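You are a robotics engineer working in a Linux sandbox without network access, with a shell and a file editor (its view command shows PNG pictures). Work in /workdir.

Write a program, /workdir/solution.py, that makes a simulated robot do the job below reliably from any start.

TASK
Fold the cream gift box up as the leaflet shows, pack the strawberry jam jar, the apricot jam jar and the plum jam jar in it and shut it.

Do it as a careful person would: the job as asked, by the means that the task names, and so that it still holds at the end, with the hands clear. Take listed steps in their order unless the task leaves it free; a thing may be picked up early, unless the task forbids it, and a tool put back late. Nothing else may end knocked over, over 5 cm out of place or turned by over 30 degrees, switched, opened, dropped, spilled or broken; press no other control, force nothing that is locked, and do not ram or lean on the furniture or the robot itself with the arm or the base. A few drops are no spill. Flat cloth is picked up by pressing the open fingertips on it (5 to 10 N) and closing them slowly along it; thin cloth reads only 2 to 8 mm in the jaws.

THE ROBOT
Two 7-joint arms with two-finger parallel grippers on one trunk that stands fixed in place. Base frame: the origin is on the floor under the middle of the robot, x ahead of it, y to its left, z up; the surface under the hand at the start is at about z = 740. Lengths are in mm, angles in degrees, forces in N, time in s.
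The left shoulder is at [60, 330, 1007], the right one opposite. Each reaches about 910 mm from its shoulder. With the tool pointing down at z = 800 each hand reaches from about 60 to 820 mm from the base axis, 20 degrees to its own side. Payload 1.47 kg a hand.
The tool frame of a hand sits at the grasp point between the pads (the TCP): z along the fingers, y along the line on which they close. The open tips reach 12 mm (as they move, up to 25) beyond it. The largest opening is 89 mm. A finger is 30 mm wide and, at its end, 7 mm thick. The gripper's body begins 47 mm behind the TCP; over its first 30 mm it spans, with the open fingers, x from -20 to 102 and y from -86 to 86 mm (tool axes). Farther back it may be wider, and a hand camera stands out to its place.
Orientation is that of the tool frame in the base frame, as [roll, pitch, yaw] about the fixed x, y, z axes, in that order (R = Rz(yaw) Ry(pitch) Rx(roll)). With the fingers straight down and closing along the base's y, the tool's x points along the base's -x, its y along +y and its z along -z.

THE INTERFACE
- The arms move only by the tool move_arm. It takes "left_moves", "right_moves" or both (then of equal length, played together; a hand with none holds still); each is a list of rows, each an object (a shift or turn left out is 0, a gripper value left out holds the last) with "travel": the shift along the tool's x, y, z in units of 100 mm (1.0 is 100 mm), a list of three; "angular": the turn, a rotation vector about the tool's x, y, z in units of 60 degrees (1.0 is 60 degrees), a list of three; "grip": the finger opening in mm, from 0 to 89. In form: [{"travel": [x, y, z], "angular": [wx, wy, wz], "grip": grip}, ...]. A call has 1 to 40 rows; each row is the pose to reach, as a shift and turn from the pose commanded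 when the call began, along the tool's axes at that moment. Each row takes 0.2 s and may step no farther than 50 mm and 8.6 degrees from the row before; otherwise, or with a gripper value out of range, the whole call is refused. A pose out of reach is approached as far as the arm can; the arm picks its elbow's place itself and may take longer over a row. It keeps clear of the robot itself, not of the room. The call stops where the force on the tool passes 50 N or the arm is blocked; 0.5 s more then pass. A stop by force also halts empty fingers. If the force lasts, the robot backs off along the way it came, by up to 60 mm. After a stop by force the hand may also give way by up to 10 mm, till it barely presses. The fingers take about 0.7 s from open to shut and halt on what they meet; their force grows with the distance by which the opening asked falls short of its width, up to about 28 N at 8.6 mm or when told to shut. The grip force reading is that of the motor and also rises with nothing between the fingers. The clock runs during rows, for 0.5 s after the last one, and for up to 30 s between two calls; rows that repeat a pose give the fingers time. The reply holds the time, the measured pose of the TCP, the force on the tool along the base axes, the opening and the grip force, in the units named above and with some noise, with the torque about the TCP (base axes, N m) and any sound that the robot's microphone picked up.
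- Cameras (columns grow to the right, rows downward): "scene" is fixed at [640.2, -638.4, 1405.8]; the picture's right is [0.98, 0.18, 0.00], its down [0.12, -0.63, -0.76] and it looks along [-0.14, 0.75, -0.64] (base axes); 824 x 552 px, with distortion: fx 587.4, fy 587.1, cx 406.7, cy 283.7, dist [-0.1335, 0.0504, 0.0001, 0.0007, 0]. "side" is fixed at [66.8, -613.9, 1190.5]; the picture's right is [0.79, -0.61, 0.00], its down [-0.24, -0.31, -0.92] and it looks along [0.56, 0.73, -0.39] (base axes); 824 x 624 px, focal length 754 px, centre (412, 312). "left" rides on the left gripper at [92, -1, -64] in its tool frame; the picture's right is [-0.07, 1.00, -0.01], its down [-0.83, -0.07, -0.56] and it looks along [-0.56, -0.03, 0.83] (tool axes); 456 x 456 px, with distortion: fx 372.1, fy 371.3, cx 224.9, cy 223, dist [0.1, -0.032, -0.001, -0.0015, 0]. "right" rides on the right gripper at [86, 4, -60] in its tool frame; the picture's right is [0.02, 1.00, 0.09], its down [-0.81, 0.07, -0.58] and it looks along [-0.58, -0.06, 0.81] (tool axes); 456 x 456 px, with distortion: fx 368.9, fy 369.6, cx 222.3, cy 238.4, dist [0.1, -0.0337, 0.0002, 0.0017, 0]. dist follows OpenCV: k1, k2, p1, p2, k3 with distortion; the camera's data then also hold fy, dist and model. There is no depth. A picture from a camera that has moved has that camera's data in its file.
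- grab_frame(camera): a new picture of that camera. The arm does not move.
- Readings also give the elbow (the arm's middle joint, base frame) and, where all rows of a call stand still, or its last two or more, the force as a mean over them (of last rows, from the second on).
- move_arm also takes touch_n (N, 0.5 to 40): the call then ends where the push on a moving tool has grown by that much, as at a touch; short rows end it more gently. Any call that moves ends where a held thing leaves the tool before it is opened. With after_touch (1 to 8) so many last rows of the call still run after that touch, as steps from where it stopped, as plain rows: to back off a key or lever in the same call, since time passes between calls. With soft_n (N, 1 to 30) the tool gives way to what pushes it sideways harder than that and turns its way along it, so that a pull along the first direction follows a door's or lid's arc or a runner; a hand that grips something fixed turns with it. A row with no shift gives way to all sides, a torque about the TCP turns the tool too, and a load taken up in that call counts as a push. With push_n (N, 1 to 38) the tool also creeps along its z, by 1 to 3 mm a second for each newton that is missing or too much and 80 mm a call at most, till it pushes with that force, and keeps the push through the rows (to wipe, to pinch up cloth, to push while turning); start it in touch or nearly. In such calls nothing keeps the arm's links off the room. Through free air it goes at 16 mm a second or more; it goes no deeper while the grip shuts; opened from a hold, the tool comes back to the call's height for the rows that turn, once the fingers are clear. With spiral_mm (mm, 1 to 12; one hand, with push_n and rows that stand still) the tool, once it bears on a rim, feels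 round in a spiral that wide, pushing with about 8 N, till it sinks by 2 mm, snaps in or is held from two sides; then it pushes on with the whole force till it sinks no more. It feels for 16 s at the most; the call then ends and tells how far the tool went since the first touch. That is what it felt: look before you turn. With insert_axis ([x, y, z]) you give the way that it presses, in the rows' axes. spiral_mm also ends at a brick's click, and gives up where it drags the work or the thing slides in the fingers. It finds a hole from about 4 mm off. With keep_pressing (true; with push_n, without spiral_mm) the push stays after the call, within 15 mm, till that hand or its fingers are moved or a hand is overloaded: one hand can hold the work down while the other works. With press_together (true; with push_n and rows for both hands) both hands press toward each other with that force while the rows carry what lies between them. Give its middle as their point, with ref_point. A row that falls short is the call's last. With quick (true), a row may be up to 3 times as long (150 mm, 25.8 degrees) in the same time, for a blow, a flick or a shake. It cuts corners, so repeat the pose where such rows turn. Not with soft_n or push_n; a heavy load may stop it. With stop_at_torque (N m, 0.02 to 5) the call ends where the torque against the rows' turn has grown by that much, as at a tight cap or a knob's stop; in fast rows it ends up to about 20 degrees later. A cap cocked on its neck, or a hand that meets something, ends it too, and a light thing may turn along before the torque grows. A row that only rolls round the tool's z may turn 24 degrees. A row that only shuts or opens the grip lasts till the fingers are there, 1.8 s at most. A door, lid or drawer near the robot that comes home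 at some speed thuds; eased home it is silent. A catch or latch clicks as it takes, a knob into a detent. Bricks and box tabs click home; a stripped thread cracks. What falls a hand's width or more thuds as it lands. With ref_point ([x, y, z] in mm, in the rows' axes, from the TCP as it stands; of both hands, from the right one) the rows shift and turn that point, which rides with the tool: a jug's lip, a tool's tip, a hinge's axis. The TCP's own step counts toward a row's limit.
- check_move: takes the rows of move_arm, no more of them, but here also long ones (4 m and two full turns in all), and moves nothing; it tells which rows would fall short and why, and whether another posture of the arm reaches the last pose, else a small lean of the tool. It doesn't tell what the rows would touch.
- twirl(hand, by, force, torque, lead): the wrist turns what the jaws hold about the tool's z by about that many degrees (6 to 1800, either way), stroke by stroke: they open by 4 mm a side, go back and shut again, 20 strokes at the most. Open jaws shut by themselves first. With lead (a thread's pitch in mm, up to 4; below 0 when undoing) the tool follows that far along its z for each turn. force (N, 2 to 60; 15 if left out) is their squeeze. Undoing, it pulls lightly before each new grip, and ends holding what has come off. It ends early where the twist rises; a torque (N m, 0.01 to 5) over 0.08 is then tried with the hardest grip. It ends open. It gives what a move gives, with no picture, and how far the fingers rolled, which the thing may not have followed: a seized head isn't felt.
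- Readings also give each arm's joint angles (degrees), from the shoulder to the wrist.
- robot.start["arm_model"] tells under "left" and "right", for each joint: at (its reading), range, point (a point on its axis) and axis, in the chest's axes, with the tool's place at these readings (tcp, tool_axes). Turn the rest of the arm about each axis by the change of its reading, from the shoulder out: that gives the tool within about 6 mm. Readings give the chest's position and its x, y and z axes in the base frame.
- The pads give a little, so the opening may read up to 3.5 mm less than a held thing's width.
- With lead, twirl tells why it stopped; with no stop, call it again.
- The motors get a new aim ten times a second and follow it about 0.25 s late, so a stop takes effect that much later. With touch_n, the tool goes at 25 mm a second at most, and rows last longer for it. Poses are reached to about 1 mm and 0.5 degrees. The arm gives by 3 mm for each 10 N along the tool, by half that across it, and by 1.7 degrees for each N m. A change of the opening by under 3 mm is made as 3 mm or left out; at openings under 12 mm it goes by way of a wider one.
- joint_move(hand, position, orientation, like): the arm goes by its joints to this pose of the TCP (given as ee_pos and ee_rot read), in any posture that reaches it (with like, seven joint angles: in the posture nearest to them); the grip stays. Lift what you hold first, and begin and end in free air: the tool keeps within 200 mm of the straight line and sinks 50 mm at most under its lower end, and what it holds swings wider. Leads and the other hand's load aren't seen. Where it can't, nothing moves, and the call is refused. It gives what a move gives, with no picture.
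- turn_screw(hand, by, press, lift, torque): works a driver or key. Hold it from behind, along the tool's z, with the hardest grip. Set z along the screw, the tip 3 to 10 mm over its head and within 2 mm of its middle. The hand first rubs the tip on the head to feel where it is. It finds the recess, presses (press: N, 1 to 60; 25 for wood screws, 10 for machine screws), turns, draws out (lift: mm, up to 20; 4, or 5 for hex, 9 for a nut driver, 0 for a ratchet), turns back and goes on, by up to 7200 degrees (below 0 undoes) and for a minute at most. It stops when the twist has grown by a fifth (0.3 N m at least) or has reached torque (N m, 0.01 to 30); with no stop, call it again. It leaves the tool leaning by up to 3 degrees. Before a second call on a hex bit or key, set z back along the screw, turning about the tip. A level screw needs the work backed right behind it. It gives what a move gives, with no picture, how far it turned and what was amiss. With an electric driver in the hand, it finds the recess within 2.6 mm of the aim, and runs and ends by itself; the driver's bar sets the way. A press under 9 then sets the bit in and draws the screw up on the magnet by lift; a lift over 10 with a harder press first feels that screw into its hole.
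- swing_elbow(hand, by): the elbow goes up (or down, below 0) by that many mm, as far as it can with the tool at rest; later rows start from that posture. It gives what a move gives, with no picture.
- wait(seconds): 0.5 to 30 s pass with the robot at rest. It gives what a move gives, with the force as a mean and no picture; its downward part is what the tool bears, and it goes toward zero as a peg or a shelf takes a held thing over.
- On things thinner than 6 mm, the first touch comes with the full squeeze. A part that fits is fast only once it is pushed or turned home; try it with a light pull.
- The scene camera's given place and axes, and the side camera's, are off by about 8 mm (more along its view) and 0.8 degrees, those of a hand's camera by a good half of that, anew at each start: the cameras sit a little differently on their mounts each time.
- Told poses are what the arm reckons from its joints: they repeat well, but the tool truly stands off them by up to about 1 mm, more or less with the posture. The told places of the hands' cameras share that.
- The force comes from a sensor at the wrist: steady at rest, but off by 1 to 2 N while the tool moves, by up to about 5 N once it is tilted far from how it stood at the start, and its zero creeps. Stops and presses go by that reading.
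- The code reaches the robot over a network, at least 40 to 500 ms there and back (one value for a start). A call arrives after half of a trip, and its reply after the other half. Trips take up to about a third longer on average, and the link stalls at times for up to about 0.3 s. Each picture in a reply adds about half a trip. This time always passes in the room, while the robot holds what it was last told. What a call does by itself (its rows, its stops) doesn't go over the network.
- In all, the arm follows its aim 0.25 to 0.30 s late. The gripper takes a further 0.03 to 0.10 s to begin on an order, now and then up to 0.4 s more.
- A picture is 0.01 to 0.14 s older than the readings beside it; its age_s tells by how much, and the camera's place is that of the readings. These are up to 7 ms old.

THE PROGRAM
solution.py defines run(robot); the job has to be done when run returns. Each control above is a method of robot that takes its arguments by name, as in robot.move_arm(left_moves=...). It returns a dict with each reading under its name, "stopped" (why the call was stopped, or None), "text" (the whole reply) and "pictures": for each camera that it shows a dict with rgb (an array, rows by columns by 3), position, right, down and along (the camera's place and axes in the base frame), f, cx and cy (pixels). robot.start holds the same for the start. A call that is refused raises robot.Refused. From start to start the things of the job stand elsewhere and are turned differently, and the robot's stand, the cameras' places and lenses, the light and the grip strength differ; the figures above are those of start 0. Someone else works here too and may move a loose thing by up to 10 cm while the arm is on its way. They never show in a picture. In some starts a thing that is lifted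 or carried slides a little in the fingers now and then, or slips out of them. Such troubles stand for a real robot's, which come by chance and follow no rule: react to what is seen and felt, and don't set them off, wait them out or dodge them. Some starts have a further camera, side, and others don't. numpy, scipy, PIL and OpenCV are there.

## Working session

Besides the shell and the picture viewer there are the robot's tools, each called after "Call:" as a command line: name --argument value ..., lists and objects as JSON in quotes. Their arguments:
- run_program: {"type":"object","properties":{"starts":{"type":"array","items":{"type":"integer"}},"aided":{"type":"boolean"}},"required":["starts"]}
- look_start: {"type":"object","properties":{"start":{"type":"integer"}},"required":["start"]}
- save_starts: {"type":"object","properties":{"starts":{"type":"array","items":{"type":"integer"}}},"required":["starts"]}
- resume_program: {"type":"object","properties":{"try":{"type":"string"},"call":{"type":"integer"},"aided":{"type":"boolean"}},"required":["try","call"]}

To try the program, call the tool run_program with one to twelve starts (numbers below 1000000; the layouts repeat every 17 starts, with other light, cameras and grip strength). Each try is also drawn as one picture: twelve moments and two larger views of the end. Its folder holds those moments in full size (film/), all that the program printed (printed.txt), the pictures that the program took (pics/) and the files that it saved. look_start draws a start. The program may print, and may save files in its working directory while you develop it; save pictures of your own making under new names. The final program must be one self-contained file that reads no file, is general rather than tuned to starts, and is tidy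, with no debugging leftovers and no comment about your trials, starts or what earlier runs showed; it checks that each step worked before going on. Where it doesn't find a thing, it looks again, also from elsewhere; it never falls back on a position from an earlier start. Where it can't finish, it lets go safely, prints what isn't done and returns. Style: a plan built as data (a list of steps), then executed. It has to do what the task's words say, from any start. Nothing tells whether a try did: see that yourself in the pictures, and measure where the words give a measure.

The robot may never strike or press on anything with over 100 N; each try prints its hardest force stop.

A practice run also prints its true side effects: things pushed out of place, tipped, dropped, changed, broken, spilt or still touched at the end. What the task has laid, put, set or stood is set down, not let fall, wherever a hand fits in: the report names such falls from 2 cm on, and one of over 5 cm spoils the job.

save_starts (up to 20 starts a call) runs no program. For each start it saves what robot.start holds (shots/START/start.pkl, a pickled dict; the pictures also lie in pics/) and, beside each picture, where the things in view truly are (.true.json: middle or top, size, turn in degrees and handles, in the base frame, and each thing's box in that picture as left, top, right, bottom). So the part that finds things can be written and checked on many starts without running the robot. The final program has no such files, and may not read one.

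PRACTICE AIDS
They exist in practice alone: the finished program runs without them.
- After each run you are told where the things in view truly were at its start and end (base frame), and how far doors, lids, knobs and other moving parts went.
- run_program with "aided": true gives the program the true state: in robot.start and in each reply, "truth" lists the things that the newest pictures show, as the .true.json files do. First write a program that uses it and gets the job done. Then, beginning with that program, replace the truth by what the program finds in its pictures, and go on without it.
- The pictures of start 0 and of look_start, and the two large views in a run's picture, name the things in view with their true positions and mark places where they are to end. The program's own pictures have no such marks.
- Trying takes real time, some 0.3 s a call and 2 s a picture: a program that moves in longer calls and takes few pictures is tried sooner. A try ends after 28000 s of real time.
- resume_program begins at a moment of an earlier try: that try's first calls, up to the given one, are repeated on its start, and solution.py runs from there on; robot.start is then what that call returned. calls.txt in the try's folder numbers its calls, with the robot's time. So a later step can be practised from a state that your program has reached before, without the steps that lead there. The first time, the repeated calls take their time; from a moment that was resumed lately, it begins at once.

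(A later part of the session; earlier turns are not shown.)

View /workdir/dev/v/a.png

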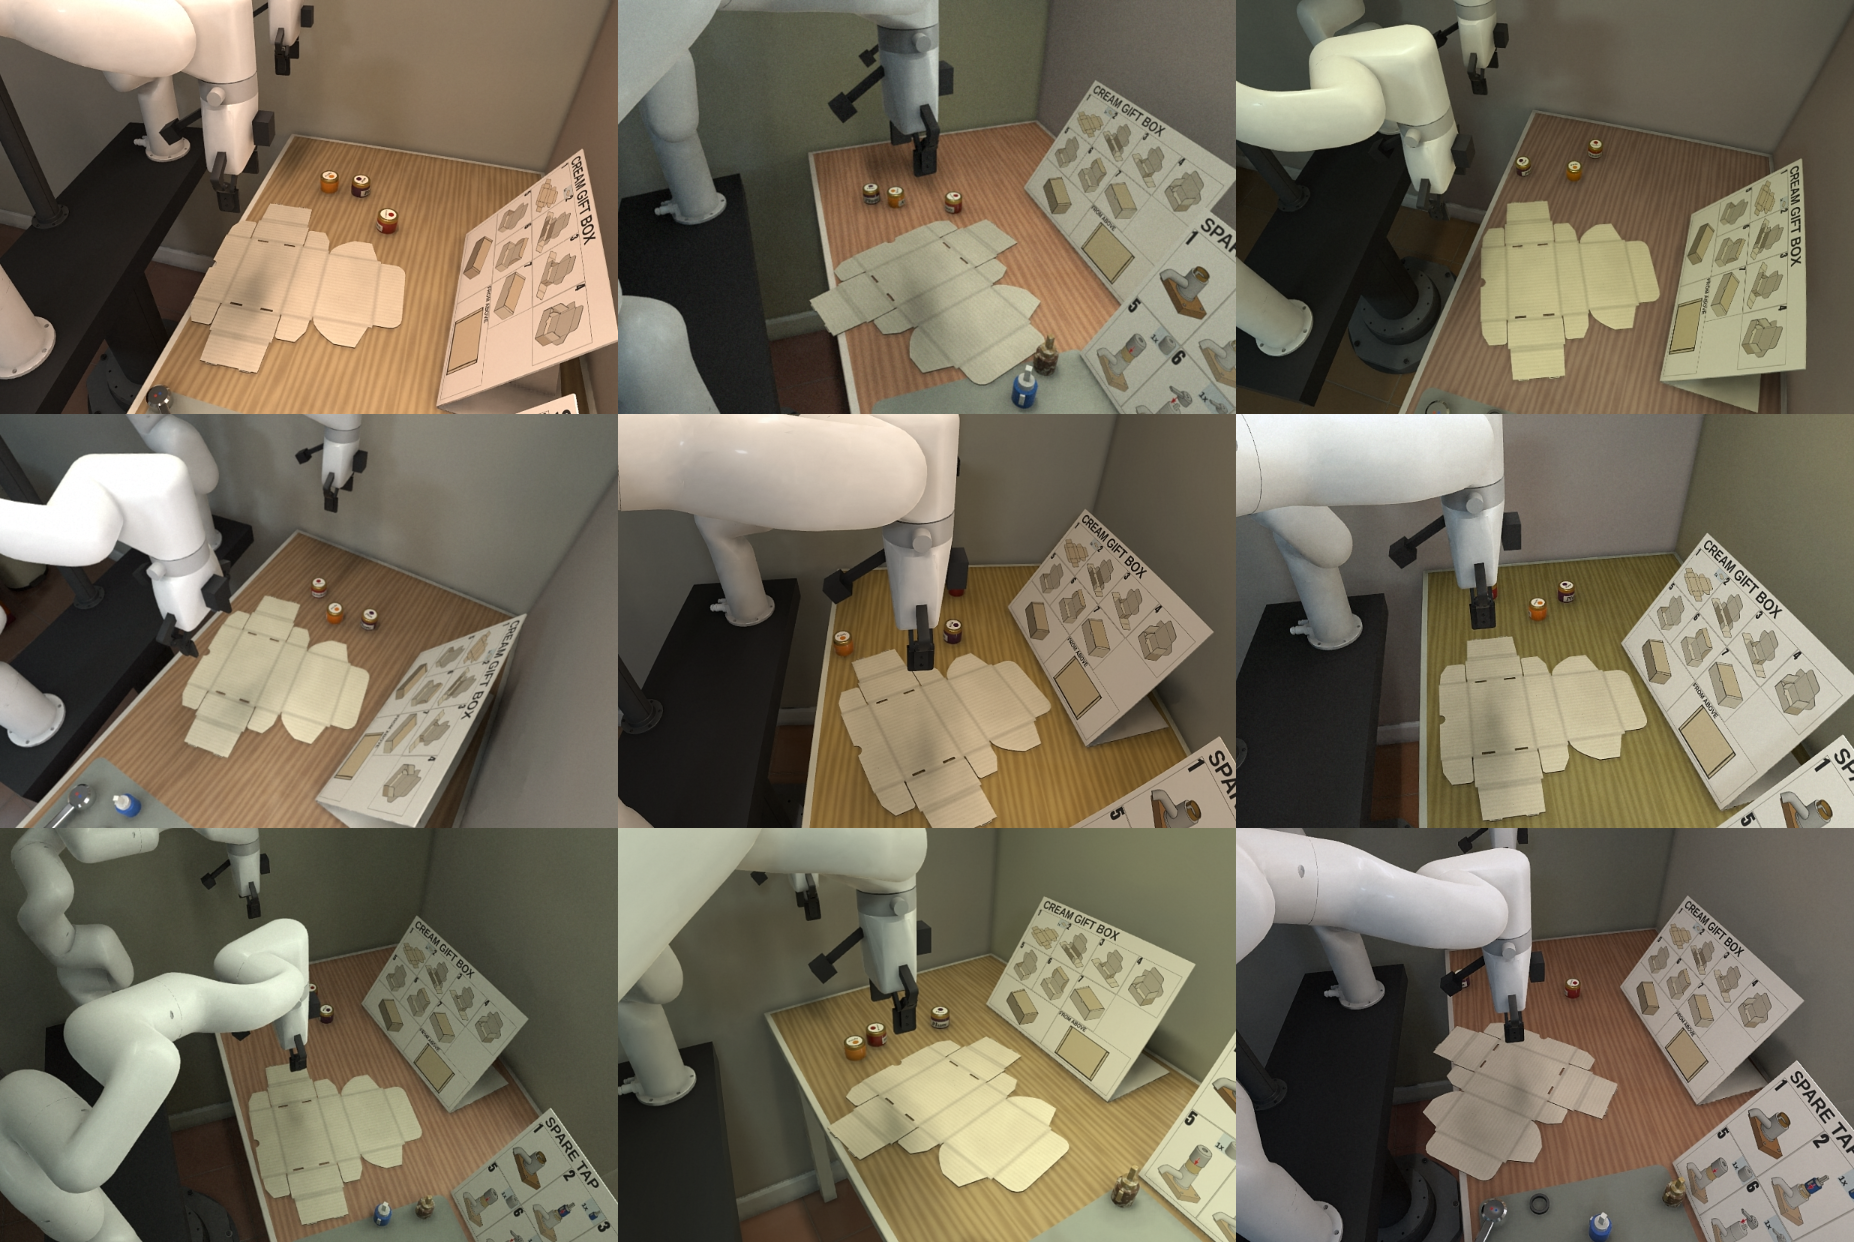

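View /workdir/dev/v/b.png

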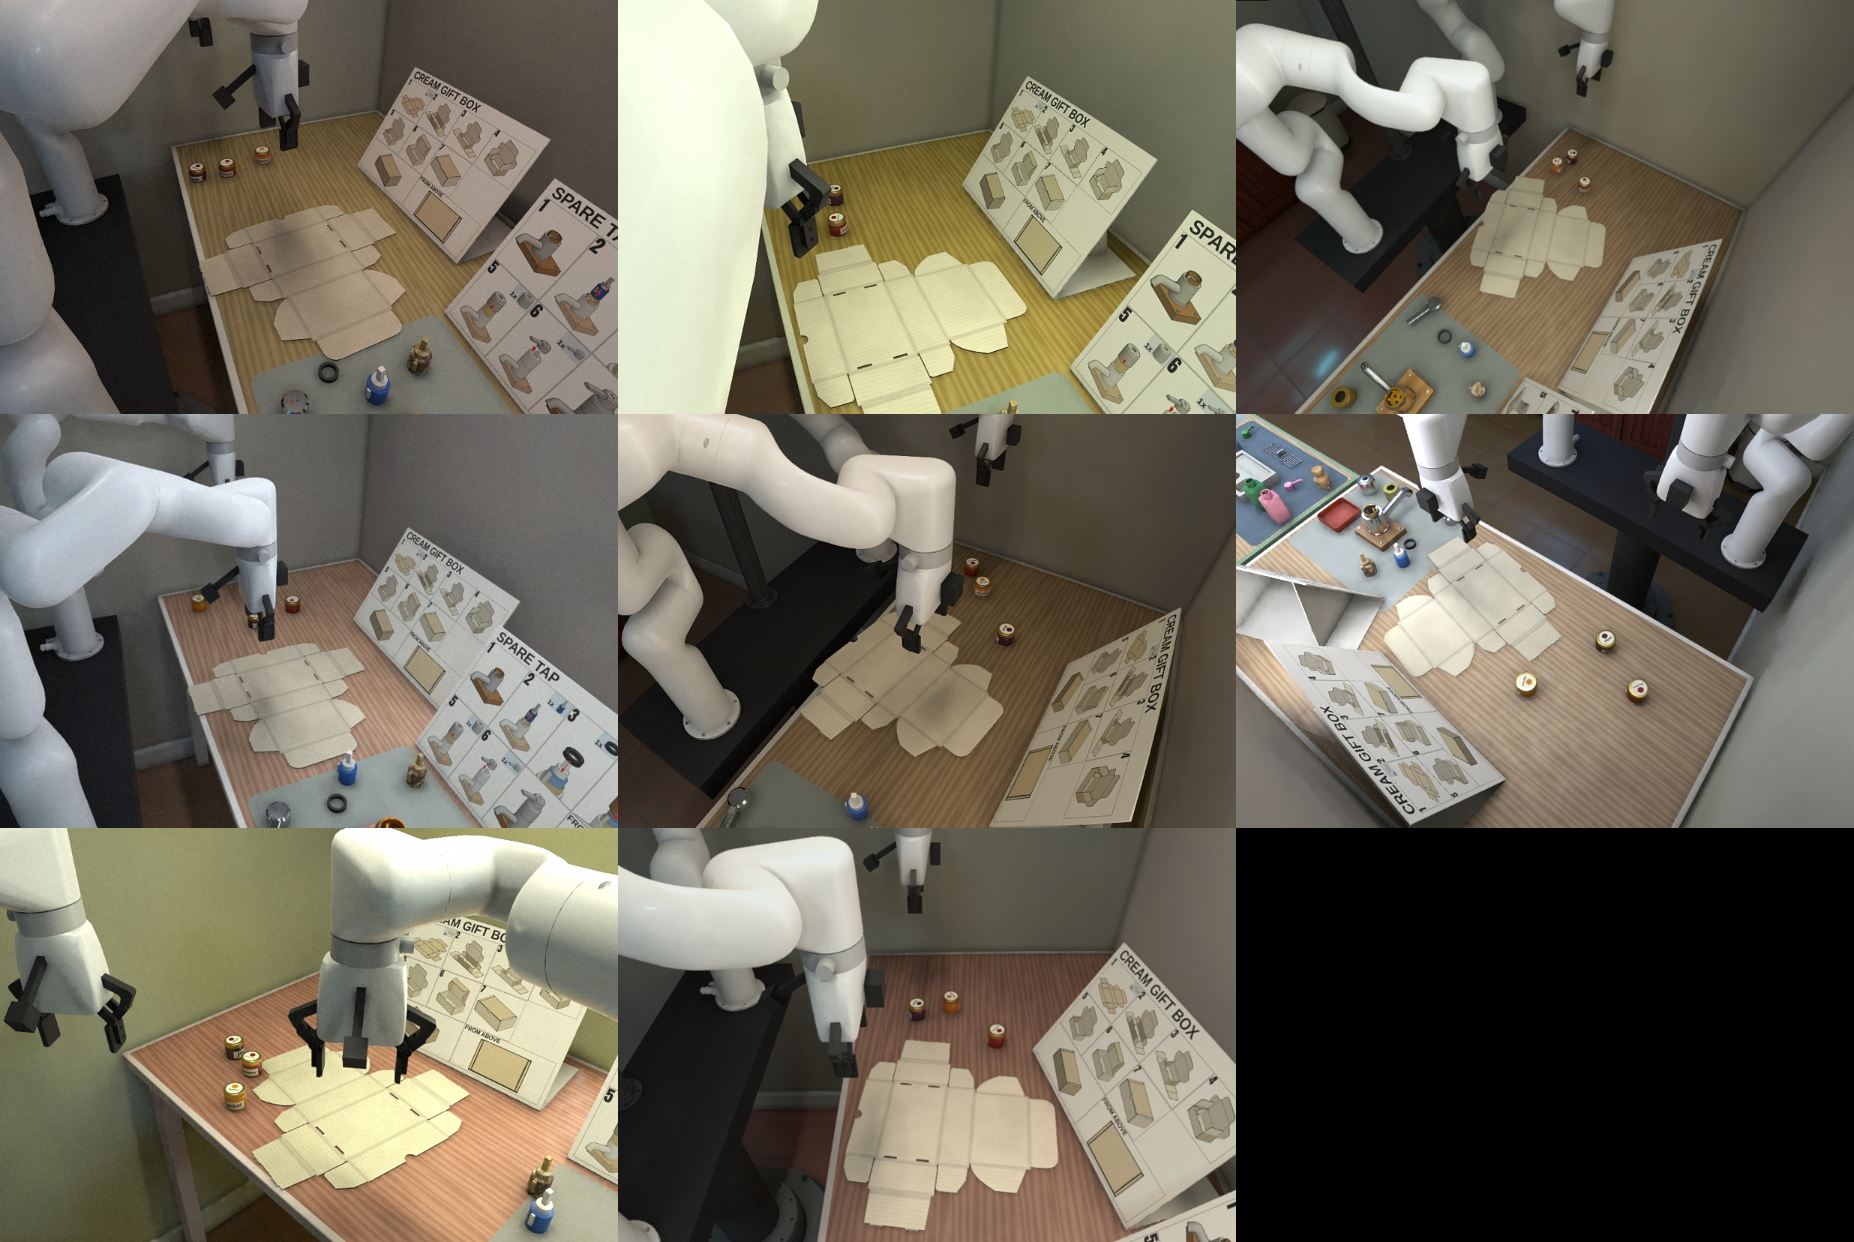

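```bash
cd /workdir; python3 -c "
import json,glob,pickle
import numpy as np
from collections import defaultdict
G=defaultdict(list)
for s in range(17):
    T={}
    for f in glob.glob(f'shots/{s}/pics/*.true.json'):
        for t in json.load(open(f))['things']: T[t['name']]=t
    b=T['cream gift box']; c=np.array(b['centre']); a=np.radians(b['yaw'])
    R=np.array([[np.cos(a),np.sin(a),0],[-np.sin(a),np.cos(a),0],[0,0,1]])
    for n,t in T.items():
        if 'moves' in t:
            G[n].append(np.r_[R@(t['centre']-c),R@(t['pivot']-c),R@t['axis'],R@(np.array(t.get('handles',[c])[0])-c),t['now'],t['shut_open']])
np.set_printoptions(precision=1,suppress=True,linewidth=200)
for n,v in sorted(G.items()):
    print(n[15:].ljust(18),len(v),np.mean(v,0), np.std(v,0)[:5])
import cv2
im=cv2.imread('shots/0/pics/000_side.png')[110:450,530:]
cv2.imwrite('dev/v/a.png',cv2.resize(im,None,fx=4,fy=4,interpolation=cv2.INTER_CUBIC))
"
```

```text
back wall          17 [ 0.2 85.6  0.   0.2 56.3  0.   1.  -0.   0.   0.   0.   0.   0.  90.   0. ] [0.6 0.4 0.  0.4 0.5]
front wall         16 [ -0.1 -85.3   0.    0.  -56.6   0.   -1.    0.    0.    0.    0.    0.    0.   90.    0. ] [0.5 0.4 0.  0.5 0.4]
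left back ear      11 [-114.7   84.2    0.   -90.    86.3    0.     0.     1.     0.  -134.2   80.5    0.     0.    90.     0. ] [0.5 0.6 0.  0.5 0.5]
left front ear     11 [-115.   -84.1    0.   -90.1  -86.2    0.     0.     1.     0.  -134.6  -80.     0.     0.    90.     0. ] [0.4 0.9 0.  0.3 0.7]
left inner wall    6 [-186.8    0.4    0.  -158.3    0.2    0.     0.     1.     0.  -207.5    0.4    0.     0.    90.     0. ] [0.5 1.3 0.  0.3 1. ]
left lid wing      2 [-103.1  170.7    0.   -82.   168.2    0.     0.     1.     0.  -123.1  182.     0.     0.    90.     0. ] [1.2 0.8 0.  1.1 0.6]
left outer wall    12 [-122.5    0.3    0.   -93.3    0.1    0.     0.     1.     0.     0.     0.     0.     0.    90.     0. ] [0.3 0.8 0.  0.4 0.6]
left wall top      7 [-155.     0.2    0.  -151.3    0.2    0.     0.     1.     0.     0.     0.     0.     0.    90.     0. ] [0.6 1.1 0.  0.4 0.8]
lid                10 [  0.5 169.4   0.    0.2 114.3   0.    1.   -0.    0.    0.    0.    0.    0.   90.    0. ] [0.8 0.4 0.  0.5 0.4]
right back ear     15 [115.1  83.7   0.   90.2  86.    0.   -0.   -1.    0.  134.6  80.    0.    0.   90.    0. ] [0.5 0.5 0.  0.6 0.6]
right front ear    15 [114.8 -84.6   0.   89.7 -86.6   0.   -0.   -1.    0.  134.1 -80.8   0.    0.   90.    0. ] [0.6 0.5 0.  0.6 0.5]
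right inner wall   14 [186.7  -0.8   0.  158.2  -0.5   0.   -0.   -1.    0.  207.5  -0.8   0.    0.   90.    0. ] [0.4 0.8 0.  0.4 0.7]
right lid wing     10 [103.8 170.2   0.   82.5 167.6   0.   -0.   -1.    0.  123.5 181.9   0.    0.   90.    0. ] [0.8 0.7 0.  0.9 0.6]
right outer wall   15 [122.5  -0.4   0.   93.3  -0.5   0.   -0.   -1.    0.    0.    0.    0.    0.   90.    0. ] [0.5 0.6 0.  0.4 0.5]
right wall top     15 [155.   -0.7   0.  151.3  -0.8   0.   -0.   -1.    0.    0.    0.    0.    0.   90.    0. ] [0.4 0.8 0.  0.5 0.6]
tuck flap          4 [ -0.  249.5   0.   -0.  224.    0.    1.    0.    0.   -0.4 267.3   0.    0.   90.    0. ] [1.3 0.3 0.  1.  0.3]
```

View /workdir/dev/v/a.png

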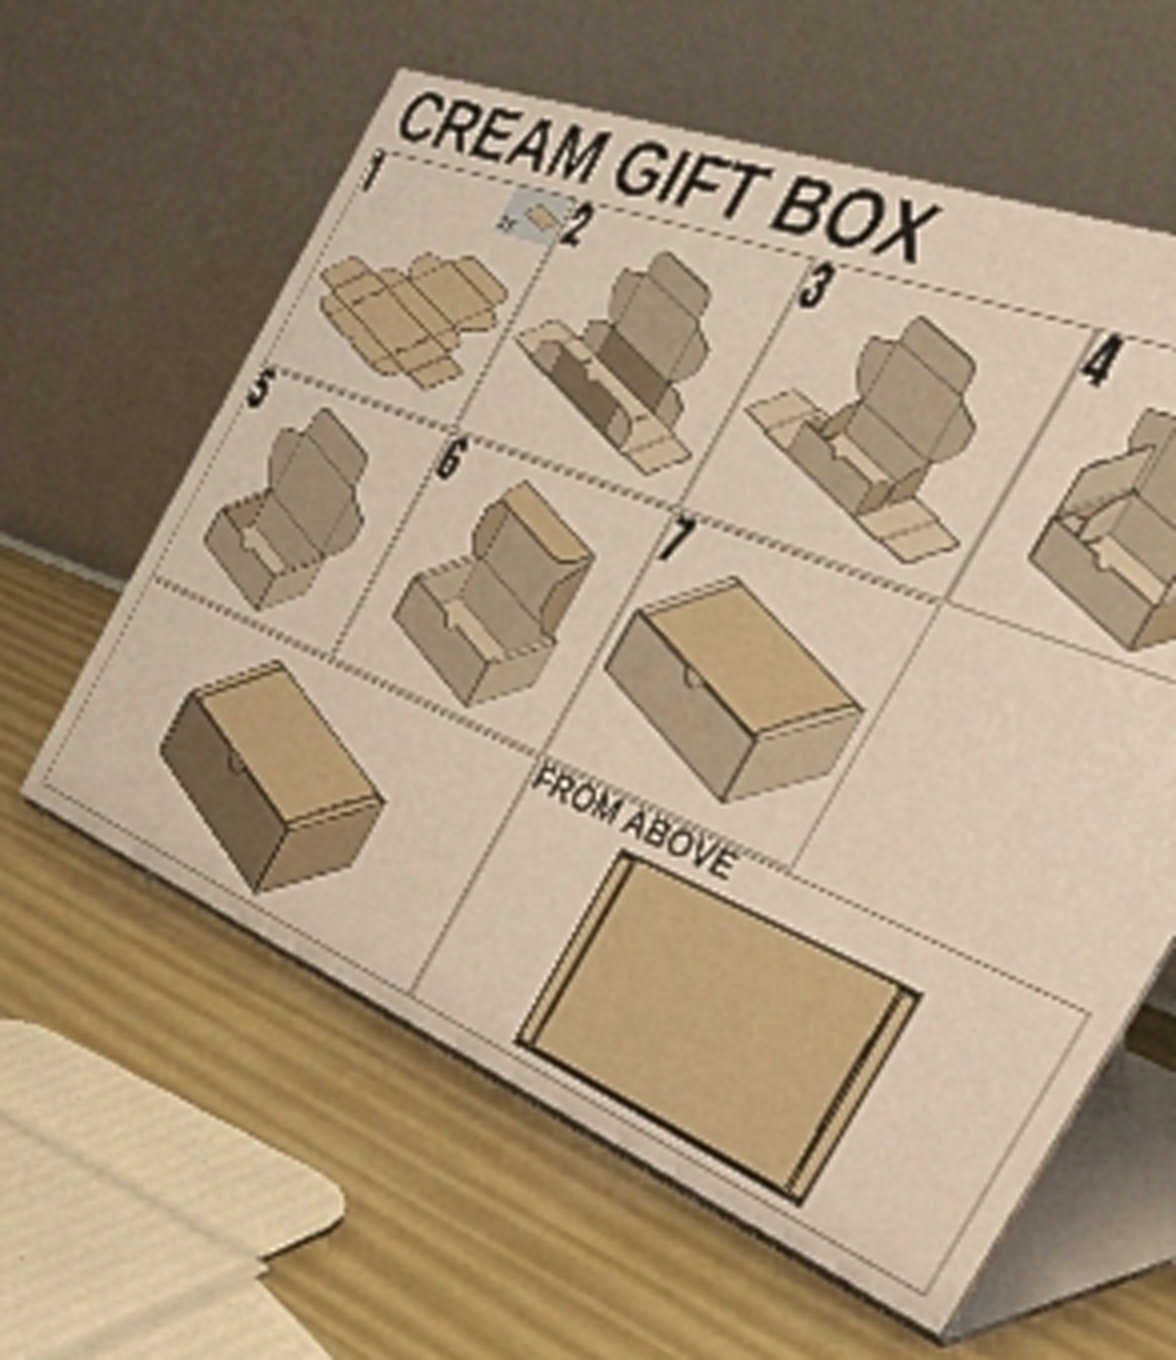

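Call:
save_starts --starts '[17,18,19,20,21,22,23,24,25,26,27,28,29,30,31,32,33]'

```text
shots/17: start.pkl, pics/000_scene.true.json, pics/000_right.true.json, pics/000_left.true.json, pics/000_side.true.json
shots/18: start.pkl, pics/000_scene.true.json, pics/000_right.true.json, pics/000_left.true.json, pics/000_side.true.json
shots/19: start.pkl, pics/000_scene.true.json, pics/000_right.true.json, pics/000_left.true.json, pics/000_side.true.json
shots/20: start.pkl, pics/000_scene.true.json, pics/000_right.true.json, pics/000_left.true.json, pics/000_side.true.json
shots/21: start.pkl, pics/000_scene.true.json, pics/000_right.true.json, pics/000_left.true.json, pics/000_side.true.json
shots/22: start.pkl, pics/000_scene.true.json, pics/000_right.true.json, pics/000_left.true.json, pics/000_side.true.json
shots/23: start.pkl, pics/000_scene.true.json, pics/000_right.true.json, pics/000_left.true.json, pics/000_side.true.json
shots/24: start.pkl, pics/000_scene.true.json, pics/000_right.true.json, pics/000_left.true.json, pics/000_side.true.json
shots/25: start.pkl, pics/000_scene.true.json, pics/000_right.true.json, pics/000_left.true.json, pics/000_side.true.json
shots/26: start.pkl, pics/000_scene.true.json, pics/000_right.true.json, pics/000_left.true.json, pics/000_side.true.json
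shots/27: start.pkl, pics/000_scene.true.json, pics/000_right.true.json, pics/000_left.true.json, pics/000_side.true.json
shots/28: start.pkl, pics/000_scene.true.json, pics/000_right.true.json, pics/000_left.true.json, pics/000_side.true.json
shots/29: start.pkl, pics/000_scene.true.json, pics/000_right.true.json, pics/000_left.true.json, pics/000_side.true.json
shots/30: start.pkl, pics/000_scene.true.json, pics/000_right.true.json, pics/000_left.true.json, pics/000_side.true.json
shots/31: start.pkl, pics/000_scene.true.json, pics/000_right.true.json, pics/000_left.true.json, pics/000_side.true.json
shots/32: start.pkl, pics/000_scene.true.json, pics/000_right.true.json, pics/000_left.true.json, pics/000_side.true.json
shots/33: start.pkl, pics/000_scene.true.json, pics/000_right.true.json, pics/000_left.true.json, pics/000_side.true.json
```

```bash
cd /workdir; python3 -c "
import json,glob,pickle
import numpy as np
for s0 in range(17):
  for s in (s0,s0+17):
    T={}
    for f in glob.glob(f'shots/{s}/pics/*.true.json'):
        for t in json.load(open(f))['things']: T[t['name']]=t
    d=pickle.load(open(f'shots/{s}/start.pkl','rb'))
    print(s,d['left_ee_pos'],d['right_ee_pos'],list(d['pictures']),d['pictures']['scene']['position'],d['pictures']['side']['position'], d['left_joint angles'], d['right_joint angles'])
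    print('    ',[(n[:5],t.get('centre',t.get('top')),t.get('size'),t.get('yaw')) for n,t in T.items() if 'moves' not in t and 'inside' not in n])
"
```

```text
0 [425.7, 288.0, 1038.9] [443.3, -133.4, 1009.5] ['scene', 'right', 'left', 'side'] [ 640.2 -638.4 1405.8] [  66.8 -613.9 1190.5] [21.2, -22.1, -12.3, 126.4, -4.8, 75.3, -169.0] [55.8, -10.0, -26.7, 119.4, -4.8, 69.5, -148.9]
     [('cream', [449.0, -71.0, 742.0], [186.0, 113.0, 3.0], -92.0), ('straw', [682.0, 112.0, 760.0], [46.0, 46.0, 40.0], -90.0), ('apric', [536.0, 233.0, 760.0], [46.0, 46.0, 40.0], -123.0), ('plum ', [613.0, 230.0, 760.0], [46.0, 46.0, 40.0], 74.0)]
17 [465.6, 319.1, 1049.0] [384.2, -76.4, 1062.6] ['scene', 'right', 'left', 'side'] [ -310.4 -1084.1  1672.4] [  77.3 -607.5 1211.7] [-71.6, -32.4, 57.4, 116.8, 27.0, 82.9, 157.6] [41.7, -13.1, -3.3, 115.0, -0.8, 78.2, -141.2]
     [('cream', [449.0, -71.0, 742.0], [186.0, 113.0, 3.0], -92.0), ('straw', [682.0, 112.0, 760.0], [46.0, 46.0, 40.0], -90.0), ('apric', [536.0, 233.0, 760.0], [46.0, 46.0, 40.0], -123.0), ('plum ', [613.0, 230.0, 760.0], [46.0, 46.0, 40.0], 74.0)]
1 [574.3, 241.7, 984.3] [436.5, -155.3, 1056.1] ['scene', 'right', 'left', 'side'] [ 234.1 -716.4 1385.3] [ -522.9 -1724.8  1691.9] [-14.9, 10.4, 26.8, 102.6, -5.1, 68.2, -166.6] [65.7, -15.9, -35.6, 115.4, -9.4, 77.7, -146.8]
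     [('cream', [474.0, -67.0, 737.0], [186.0, 113.0, 3.0], -167.0), ('straw', [620.0, 97.0, 754.0], [41.0, 41.0, 37.0], -87.0), ('apric', [505.0, 171.0, 754.0], [41.0, 41.0, 37.0], 65.0), ('plum ', [455.0, 208.0, 754.0], [41.0, 41.0, 37.0], -17.0)]
18 [513.1, 222.3, 992.9] [435.2, -158.8, 1050.5] ['scene', 'right', 'left', 'side'] [ 138.5 -624.9 1463.8] [ -221.1 -1462.5  1281.4] [12.3, -1.7, 1.1, 114.6, 0.0, 67.0, -166.6] [65.8, -16.5, -35.9, 116.7, -9.9, 76.9, -146.7]
     [('cream', [474.0, -67.0, 737.0], [186.0, 113.0, 3.0], -167.0), ('straw', [620.0, 97.0, 754.0], [41.0, 41.0, 37.0], -87.0), ('apric', [505.0, 171.0, 754.0], [41.0, 41.0, 37.0], 65.0), ('plum ', [455.0, 208.0, 754.0], [41.0, 41.0, 37.0], -17.0)]
2 [420.3, 193.9, 1034.3] [442.2, -135.7, 1045.6] ['scene', 'right', 'left', 'side'] [ 681.2 -519.2 1573.2] [ 220.3 -737.9 1106.3] [29.2, -18.4, -7.4, 124.4, -2.4, 73.8, -157.1] [64.9, -12.1, -34.4, 114.5, -7.0, 75.7, -147.1]
     [('cream', [570.0, -127.0, 740.0], [186.0, 113.0, 3.0], -76.0), ('straw', [673.0, 277.0, 759.0], [41.0, 41.0, 40.0], 6.0), ('apric', [625.0, 189.0, 759.0], [41.0, 41.0, 40.0], -159.0), ('plum ', [490.0, 185.0, 759.0], [41.0, 41.0, 40.0], 67.0)]
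19 [421.8, 190.4, 1061.6] [428.8, -173.7, 1074.4] ['scene', 'right', 'left', 'side'] [ 392.7 -583.9 1494.9] [ -195.4 -1347.6  1270.4] [28.6, -17.8, -6.3, 119.4, -2.0, 78.3, -157.1] [65.5, -19.4, -35.6, 114.8, -11.3, 81.3, -146.8]
     [('cream', [570.0, -127.0, 740.0], [186.0, 113.0, 3.0], -76.0), ('straw', [673.0, 277.0, 759.0], [41.0, 41.0, 40.0], 6.0), ('apric', [625.0, 189.0, 759.0], [41.0, 41.0, 40.0], -159.0), ('plum ', [490.0, 185.0, 759.0], [41.0, 41.0, 40.0], 67.0), ('mixer', [453.0, -468.0, 757.0], [44.0, 116.0, 36.0], 8.0)]
3 [490.8, 374.4, 996.4] [451.2, -101.3, 1031.1] ['scene', 'right', 'left', 'side'] [ 761.4 -366.2 1513.7] [ 177.9 -624.5 1046.1] [-73.8, -18.2, 61.3, 120.2, 17.0, 69.6, 160.1] [26.6, -5.0, 3.5, 111.9, 0.3, 73.0, -150.0]
     [('cream', [428.0, -1.0, 748.0], [186.0, 113.0, 3.0], -84.0), ('straw', [484.0, 277.0, 767.0], [42.0, 42.0, 41.0], 33.0), ('apric', [556.0, 214.0, 767.0], [42.0, 42.0, 41.0], -111.0), ('plum ', [643.0, 232.0, 767.0], [42.0, 42.0, 41.0], -16.0)]
20 [386.5, 253.2, 1071.6] [457.7, -67.3, 1003.6] ['scene', 'right', 'left', 'side'] [ 234.9 -540.5 1343. ] [ -166.5 -1278.9  1237.8] [36.6, -29.6, -17.7, 125.9, -8.8, 82.7, -157.9] [27.8, 0.1, 5.7, 110.7, 0.0, 69.1, -146.6]
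     [('cream', [428.0, -1.0, 748.0], [186.0, 113.0, 3.0], -84.0), ('straw', [484.0, 277.0, 767.0], [42.0, 42.0, 41.0], 33.0), ('apric', [556.0, 214.0, 767.0], [42.0, 42.0, 41.0], -111.0), ('plum ', [643.0, 232.0, 767.0], [42.0, 42.0, 41.0], -16.0)]
4 [524.3, 368.3, 980.8] [446.8, -118.6, 1039.0] ['scene', 'right', 'left', 'side'] [ 418.5 -525.  1407.1] [ -144.8 -1258.7  1310. ] [-98.5, -27.1, 82.4, 114.6, 28.5, 71.5, 153.3] [43.0, -7.5, -13.4, 113.0, -1.9, 74.5, -149.9]
     [('cream', [448.0, -57.0, 741.0], [186.0, 113.0, 3.0], -70.0), ('straw', [594.0, 364.0, 760.0], [43.0, 43.0, 42.0], 137.0), ('apric', [309.0, 169.0, 760.0], [43.0, 43.0, 42.0], -164.0), ('plum ', [558.0, 188.0, 760.0], [43.0, 43.0, 42.0], -108.0)]
21 [449.6, 365.8, 1046.9] [449.9, -108.6, 1008.8] ['scene', 'right', 'left', 'side'] [ 391.4 -554.  1362.5] [ -133.1 -1182.9  1524.8] [-43.5, -20.7, 32.4, 121.0, 11.2, 77.0, 164.6] [27.7, -5.4, 1.8, 116.1, 0.2, 69.4, -150.5]
     [('cream', [448.0, -57.0, 741.0], [186.0, 113.0, 3.0], -70.0), ('straw', [594.0, 364.0, 760.0], [43.0, 43.0, 42.0], 137.0), ('apric', [309.0, 169.0, 760.0], [43.0, 43.0, 42.0], -164.0), ('plum ', [558.0, 188.0, 760.0], [43.0, 43.0, 42.0], -108.0)]
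5 [386.6, 434.7, 1086.0] [390.9, -24.5, 1069.1] ['scene', 'right', 'left', 'side'] [ 370.3 -545.2 1471.4] [   38.8 -1310.6  1548.7] [-45.2, -28.4, 20.6, 122.2, 9.7, 84.8, 152.2] [61.3, -6.1, -17.5, 106.6, -1.8, 79.1, -135.8]
     [('cream', [412.0, 33.0, 745.0], [186.0, 113.0, 3.0], -90.0), ('straw', [427.0, 409.0, 763.0], [42.0, 42.0, 40.0], -43.0), ('apric', [534.0, 313.0, 763.0], [42.0, 42.0, 40.0], -121.0), ('plum ', [614.0, 370.0, 763.0], [42.0, 42.0, 40.0], 37.0)]
22 [449.0, 411.7, 998.6] [462.4, -14.3, 1066.3] ['scene', 'right', 'left', 'side'] [ 230.1 -566.9 1401.8] [  -85.9 -1339.6  1358.4] [-52.8, -19.0, 36.5, 127.0, 12.0, 68.8, 157.8] [27.0, 6.6, 12.0, 92.9, -1.3, 80.7, -140.9]
     [('cream', [412.0, 33.0, 745.0], [186.0, 113.0, 3.0], -90.0), ('straw', [427.0, 409.0, 763.0], [42.0, 42.0, 40.0], -43.0), ('apric', [534.0, 313.0, 763.0], [42.0, 42.0, 40.0], -121.0), ('plum ', [614.0, 370.0, 763.0], [42.0, 42.0, 40.0], 37.0)]
6 [491.1, 382.7, 1064.5] [457.1, -72.4, 1030.5] ['scene', 'right', 'left', 'side'] [ 295.6 -696.1 1791.5] [ 292.5 -681.2 1175.7] [-74.4, -18.7, 57.9, 110.0, 16.0, 80.6, 159.4] [27.2, -1.1, 5.8, 107.7, 0.1, 73.3, -147.1]
     [('cream', [468.0, -100.0, 737.0], [186.0, 113.0, 3.0], -95.0), ('straw', [633.0, 334.0, 754.0], [43.0, 43.0, 37.0], -119.0), ('apric', [428.0, 387.0, 754.0], [43.0, 43.0, 37.0], -32.0), ('plum ', [647.0, 236.0, 754.0], [43.0, 43.0, 37.0], -134.0)]
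23 [499.3, 324.1, 1000.3] [458.6, -62.0, 1019.0] ['scene', 'right', 'left', 'side'] [ 363.6 -595.7 1385.7] [  198.6 -1374.2  1459.5] [-70.3, -17.9, 64.2, 118.5, 17.1, 70.2, 166.9] [28.4, 0.5, 5.5, 107.8, -0.1, 71.7, -146.1]
     [('cream', [468.0, -100.0, 737.0], [186.0, 113.0, 3.0], -95.0), ('straw', [633.0, 334.0, 754.0], [43.0, 43.0, 37.0], -119.0), ('apric', [428.0, 387.0, 754.0], [43.0, 43.0, 37.0], -32.0), ('plum ', [647.0, 236.0, 754.0], [43.0, 43.0, 37.0], -134.0)]
7 [434.9, 448.8, 1026.2] [462.4, 7.1, 1006.1] ['scene', 'right', 'left', 'side'] [ 280.7 -528.8 1339.7] [ -116.3 -1247.8  1289.9] [-50.4, -19.0, 28.5, 123.9, 9.4, 73.1, 153.9] [32.1, 9.4, 8.5, 99.1, -1.5, 71.5, -139.0]
     [('cream', [569.0, 92.0, 744.0], [186.0, 113.0, 3.0], -162.0), ('straw', [521.0, 297.0, 762.0], [46.0, 46.0, 38.0], 81.0), ('apric', [462.0, 267.0, 762.0], [46.0, 46.0, 38.0], -169.0), ('plum ', [683.0, 302.0, 762.0], [46.0, 46.0, 38.0], -32.0)]
24 [486.3, 428.8, 1035.8] [461.2, -38.1, 984.5] ['scene', 'right', 'left', 'side'] [ 484.9 -517.4 1433.6] [  22.3 -885.5 1181.1] [-68.6, -13.2, 50.3, 114.2, 10.6, 74.6, 158.1] [30.4, 4.5, 5.8, 108.8, -0.5, 66.8, -143.6]
     [('cream', [569.0, 93.0, 744.0], [186.0, 113.0, 3.0], -162.0), ('straw', [521.0, 297.0, 762.0], [46.0, 46.0, 38.0], 82.0), ('apric', [462.0, 267.0, 762.0], [46.0, 46.0, 38.0], -169.0), ('plum ', [683.0, 302.0, 762.0], [46.0, 46.0, 38.0], -32.0), ('mixer', [459.0, -293.0, 760.0], [40.0, 105.0, 32.0], -31.0)]
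8 [486.6, 379.0, 1033.8] [453.7, -92.2, 986.8] ['scene', 'right', 'left', 'side'] [ 424.3 -637.6 1484.8] [ -44.7 -997.3 1355.2] [-64.7, -16.5, 51.6, 115.9, 13.3, 74.9, 162.2] [25.4, -2.6, 5.6, 116.5, 0.2, 66.1, -149.1]
     [('cream', [473.0, -3.0, 742.0], [186.0, 113.0, 3.0], 145.0), ('straw', [641.0, 244.0, 760.0], [43.0, 43.0, 40.0], -116.0), ('apric', [494.0, 310.0, 760.0], [43.0, 43.0, 40.0], 77.0), ('plum ', [342.0, 334.0, 760.0], [43.0, 43.0, 40.0], -30.0)]
25 [449.6, 398.5, 1050.2] [461.8, -19.7, 991.8] ['scene', 'right', 'left', 'side'] [ 493.2 -708.  1356.2] [   -9.7 -1435.1  1385. ] [-36.4, -17.8, 22.7, 119.9, 7.0, 76.7, 163.7] [24.2, 6.6, 14.2, 105.1, -1.8, 68.6, -141.1]
     [('cream', [473.0, -3.0, 742.0], [186.0, 113.0, 3.0], 145.0), ('straw', [641.0, 244.0, 760.0], [43.0, 43.0, 40.0], -116.0), ('apric', [494.0, 310.0, 760.0], [43.0, 43.0, 40.0], 77.0), ('plum ', [342.0, 334.0, 760.0], [43.0, 43.0, 40.0], -30.0)]
9 [443.4, 434.5, 1084.6] [463.0, -4.3, 1018.3] ['scene', 'right', 'left', 'side'] [ 200.9 -653.7 1382.8] [ -192.9 -1317.4  1531.1] [-79.8, -28.0, 50.0, 112.9, 21.1, 86.3, 145.2] [22.2, 8.2, 17.9, 99.0, -2.3, 73.1, -139.3]
     [('cream', [494.0, -34.0, 744.0], [186.0, 113.0, 3.0], 180.0), ('straw', [441.0, 321.0, 761.0], [46.0, 46.0, 37.0], -42.0), ('apric', [552.0, 341.0, 761.0], [46.0, 46.0, 37.0], -18.0), ('plum ', [361.0, 333.0, 761.0], [46.0, 46.0, 37.0], -52.0)]
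26 [391.5, 353.3, 1060.2] [462.1, -2.8, 994.9] ['scene', 'right', 'left', 'side'] [ 176.5 -642.5 1448.6] [  116.  -1152.9  1128.7] [-44.1, -34.4, 29.8, 128.0, 16.5, 83.0, 159.1] [24.3, 8.6, 16.0, 102.2, -2.5, 69.5, -139.1]
     [('cream', [494.0, -34.0, 744.0], [186.0, 113.0, 3.0], 180.0), ('straw', [441.0, 321.0, 761.0], [46.0, 46.0, 37.0], -42.0), ('apric', [552.0, 341.0, 761.0], [46.0, 46.0, 37.0], -18.0), ('plum ', [361.0, 334.0, 761.0], [46.0, 46.0, 37.0], -52.0)]
10 [440.7, 141.9, 993.1] [395.2, -241.2, 1070.3] ['scene', 'right', 'left', 'side'] [ 139.6 -578.5 1352.8] [-474.1 -155.4 1217.6] [37.6, -9.7, -10.6, 122.9, -1.9, 66.6, -152.1] [63.9, -34.0, -36.2, 123.8, -19.4, 85.1, -145.6]
     [('cream', [574.0, -215.0, 740.0], [186.0, 113.0, 3.0], -130.0), ('straw', [760.0, -7.0, 757.0], [40.0, 40.0, 39.0], 33.0), ('apric', [723.0, 61.0, 757.0], [40.0, 40.0, 39.0], -89.0), ('plum ', [851.0, 70.0, 757.0], [40.0, 40.0, 39.0], -149.0), ('mixer', [320.0, -456.0, 754.0], [40.0, 104.0, 32.0], -40.0), ('thrus', [400.0, -460.0, 743.0], [36.0, 36.0, 8.0], -145.0), ('cartr', [497.0, -499.0, 777.0], [34.0, 37.0, 77.0], -140.0)]
27 [433.2, 163.4, 1005.3] [547.8, -285.5, 986.7] ['scene', 'right', 'left', 'side'] [ 799.4 -613.9 1570.7] [  53.3 -637.4 1104.7] [50.4, -14.3, -23.9, 124.2, -6.2, 69.1, -150.8] [109.7, -40.1, -84.7, 107.4, -40.7, 80.1, -145.0]
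     [('cream', [574.0, -215.0, 740.0], [186.0, 113.0, 3.0], -130.0), ('straw', [760.0, -7.0, 757.0], [40.0, 40.0, 39.0], 33.0), ('apric', [723.0, 61.0, 757.0], [40.0, 40.0, 39.0], -89.0), ('plum ', [851.0, 70.0, 757.0], [40.0, 40.0, 39.0], -149.0), ('cartr', [497.0, -499.0, 777.0], [34.0, 37.0, 77.0], -140.0)]
11 [469.6, 366.0, 1022.6] [447.9, -117.5, 1040.2] ['scene', 'right', 'left', 'side'] [ 804.5 -471.8 1620.8] [ 273.2 -835.7 1050.2] [-70.3, -25.3, 55.3, 120.5, 21.3, 75.6, 156.6] [42.9, -7.4, -13.3, 112.8, -1.8, 74.4, -149.8]
     [('cream', [464.0, -59.0, 748.0], [186.0, 113.0, 3.0], -70.0), ('straw', [569.0, 200.0, 767.0], [42.0, 42.0, 41.0], 38.0), ('apric', [447.0, 229.0, 767.0], [42.0, 42.0, 41.0], 104.0), ('plum ', [472.0, 292.0, 767.0], [42.0, 42.0, 41.0], -53.0)]
28 [388.3, 252.5, 1080.9] [443.8, -131.2, 1023.7] ['scene', 'right', 'left', 'side'] [ 686.4 -637.1 1513.9] [   77.9 -1056.6  1394.1] [15.0, -27.3, -1.3, 124.1, -0.6, 83.2, -166.0] [53.8, -9.8, -24.5, 117.2, -4.2, 71.8, -149.0]
     [('cream', [464.0, -59.0, 748.0], [186.0, 113.0, 3.0], -70.0), ('straw', [569.0, 200.0, 767.0], [42.0, 42.0, 41.0], 38.0), ('apric', [447.0, 229.0, 767.0], [42.0, 42.0, 41.0], 104.0), ('plum ', [472.0, 292.0, 767.0], [42.0, 42.0, 41.0], -53.0)]
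12 [505.1, 434.8, 1041.2] [458.0, -66.0, 981.4] ['scene', 'right', 'left', 'side'] [ 241.7 -876.1 1530.7] [ 721.7 -689.3 1146.1] [-65.7, -6.7, 49.7, 109.4, 5.3, 75.0, 162.4] [27.9, 1.0, 5.7, 113.4, -0.2, 65.7, -146.4]
     [('cream', [526.0, 30.0, 741.0], [186.0, 113.0, 3.0], -177.0), ('straw', [663.0, 321.0, 758.0], [46.0, 46.0, 37.0], 140.0), ('apric', [402.0, 418.0, 758.0], [46.0, 46.0, 37.0], -166.0), ('plum ', [537.0, 278.0, 758.0], [46.0, 46.0, 37.0], 30.0)]
29 [439.2, 467.1, 1029.7] [486.4, -79.1, 1009.0] ['scene', 'right', 'left', 'side'] [ 181.8 -512.3 1364. ] [  114.9 -1294.4  1543.5] [-70.7, -21.2, 43.7, 121.4, 15.0, 74.8, 147.0] [16.8, 3.5, 14.0, 106.0, -0.9, 70.6, -148.8]
     [('cream', [526.0, 30.0, 741.0], [186.0, 113.0, 3.0], -177.0), ('straw', [663.0, 321.0, 758.0], [46.0, 46.0, 37.0], 140.0), ('apric', [402.0, 418.0, 758.0], [46.0, 46.0, 37.0], -166.0), ('plum ', [538.0, 278.0, 758.0], [46.0, 46.0, 37.0], 30.0)]
13 [383.4, 372.0, 1056.3] [454.6, -85.9, 990.6] ['scene', 'right', 'left', 'side'] [ 676.3 -504.9 1486.8] [ 227.5 -749.1 1070.2] [-45.6, -35.2, 28.3, 129.5, 16.0, 82.6, 156.1] [25.9, -2.0, 5.8, 115.3, 0.1, 66.6, -148.5]
     [('cream', [326.0, -33.0, 750.0], [186.0, 113.0, 3.0], -102.0), ('straw', [362.0, 363.0, 768.0], [45.0, 45.0, 38.0], -145.0), ('apric', [420.0, 300.0, 768.0], [45.0, 45.0, 38.0], 34.0), ('plum ', [537.0, 166.0, 768.0], [45.0, 45.0, 38.0], -91.0)]
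30 [476.3, 353.0, 1001.7] [457.6, -72.2, 1017.8] ['scene', 'right', 'left', 'side'] [ 246.7 -545.9 1500.4] [   16.4 -1053.7  1113.9] [-64.3, -20.7, 54.1, 122.7, 17.7, 70.6, 162.0] [27.2, -0.8, 5.7, 109.4, 0.0, 71.3, -147.1]
     [('cream', [326.0, -33.0, 750.0], [186.0, 113.0, 3.0], -102.0), ('straw', [362.0, 363.0, 768.0], [45.0, 45.0, 38.0], -145.0), ('apric', [420.0, 300.0, 768.0], [45.0, 45.0, 38.0], 34.0), ('plum ', [537.0, 166.0, 768.0], [45.0, 45.0, 38.0], -91.0)]
14 [407.5, 219.0, 1056.1] [627.3, -173.6, 972.2] ['scene', 'right', 'left', 'side'] [ 991.2  382.3 1635.9] [ 288.7 -747.9 1125.8] [31.4, -22.7, -11.2, 124.1, -4.4, 78.3, -158.0] [-27.9, 36.5, 60.6, 84.3, -32.1, 77.7, -145.4]
     [('cream', [606.0, -123.0, 739.0], [186.0, 113.0, 3.0], -99.0), ('straw', [602.0, 316.0, 755.0], [46.0, 46.0, 37.0], -27.0), ('apric', [742.0, 116.0, 755.0], [46.0, 46.0, 37.0], 26.0), ('plum ', [545.0, 191.0, 755.0], [46.0, 46.0, 37.0], 169.0)]
31 [409.7, 215.6, 1021.0] [424.9, -183.4, 1060.7] ['scene', 'right', 'left', 'side'] [ 389.2 -625.3 1442.5] [-131.8 -900.6 1182.9] [27.2, -21.6, -7.8, 129.2, -3.0, 72.3, -159.1] [65.6, -21.4, -36.3, 118.2, -12.7, 79.8, -146.5]
     [('cream', [606.0, -123.0, 739.0], [186.0, 113.0, 3.0], -99.0), ('straw', [602.0, 316.0, 755.0], [46.0, 46.0, 37.0], -27.0), ('apric', [742.0, 116.0, 755.0], [46.0, 46.0, 37.0], 26.0), ('plum ', [545.0, 191.0, 755.0], [46.0, 46.0, 37.0], 169.0), ('mixer', [483.0, -421.0, 754.0], [42.0, 110.0, 34.0], -6.0)]
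15 [389.9, 36.1, 1047.6] [423.6, -314.1, 1012.3] ['scene', 'right', 'left', 'side'] [-102.1 -338.4 1389.3] [-821.7 -865.  1227.6] [37.6, -7.3, 3.8, 111.7, 0.5, 75.6, -138.8] [79.2, -49.8, -55.5, 128.0, -39.1, 86.7, -141.3]
     [('cream', [621.0, -327.0, 749.0], [186.0, 113.0, 3.0], -48.0), ('straw', [742.0, -80.0, 768.0], [42.0, 42.0, 41.0], -108.0), ('apric', [635.0, -74.0, 768.0], [42.0, 42.0, 41.0], -92.0), ('plum ', [798.0, -28.0, 768.0], [42.0, 42.0, 41.0], -14.0), ('mixer', [287.0, -464.0, 766.0], [43.0, 112.0, 34.0], -42.0), ('new c', [419.0, -592.0, 787.0], [34.0, 37.0, 77.0], -144.0), ('cartr', [488.0, -605.0, 787.0], [34.0, 37.0, 77.0], -138.0)]
32 [451.7, 100.1, 1036.0] [410.4, -340.5, 1061.9] ['scene', 'right', 'left', 'side'] [ -51.9 -354.5 1928.5] [  48.7 -774.1 1219.4] [30.1, -4.9, 0.2, 111.0, 0.0, 73.9, -149.7] [67.5, -44.5, -47.5, 123.2, -30.9, 90.3, -150.5]
     [('cream', [621.0, -327.0, 749.0], [186.0, 113.0, 3.0], -48.0), ('straw', [742.0, -80.0, 768.0], [42.0, 42.0, 41.0], -108.0), ('apric', [635.0, -74.0, 768.0], [42.0, 42.0, 41.0], -92.0), ('plum ', [798.0, -28.0, 768.0], [42.0, 42.0, 41.0], -14.0), ('mixer', [287.0, -464.0, 766.0], [43.0, 112.0, 34.0], -42.0), ('new c', [419.0, -592.0, 787.0], [34.0, 37.0, 77.0], -144.0), ('cartr', [488.0, -605.0, 787.0], [34.0, 37.0, 77.0], -138.0)]
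16 [519.1, 376.0, 983.2] [448.0, -114.8, 1020.6] ['scene', 'right', 'left', 'side'] [ 571.4 -568.1 1490.5] [  576.7 -1102.1  1213.9] [-10.8, -2.2, 5.0, 116.7, 0.2, 65.5, 174.1] [34.9, -6.6, -5.6, 115.3, -0.7, 71.2, -150.4]
     [('cream', [521.0, -44.0, 732.0], [186.0, 113.0, 3.0], -96.0), ('straw', [699.0, 169.0, 751.0], [42.0, 42.0, 42.0], -131.0), ('apric', [599.0, 285.0, 751.0], [42.0, 42.0, 42.0], 122.0), ('plum ', [518.0, 259.0, 751.0], [42.0, 42.0, 42.0], -104.0), ('mixer', [438.0, -356.0, 746.0], [39.0, 101.0, 31.0], 5.0)]
33 [377.6, 266.7, 1073.2] [592.4, -190.5, 970.3] ['scene', 'right', 'left', 'side'] [ 557.5 -975.  1535.7] [ 164.5 -660.3 1155.6] [25.3, -30.9, -10.4, 127.5, -5.5, 82.9, -163.0] [-39.8, 32.2, 69.3, 95.5, -31.2, 74.4, -144.7]
     [('cream', [521.0, -44.0, 732.0], [186.0, 113.0, 3.0], -96.0), ('straw', [699.0, 169.0, 751.0], [42.0, 42.0, 42.0], -131.0), ('apric', [599.0, 285.0, 751.0], [42.0, 42.0, 42.0], 122.0), ('plum ', [518.0, 259.0, 751.0], [42.0, 42.0, 42.0], -104.0), ('mixer', [438.0, -356.0, 746.0], [39.0, 101.0, 31.0], 5.0), ('new c', [615.0, -425.0, 769.0], [34.0, 37.0, 77.0], -69.0)]
```

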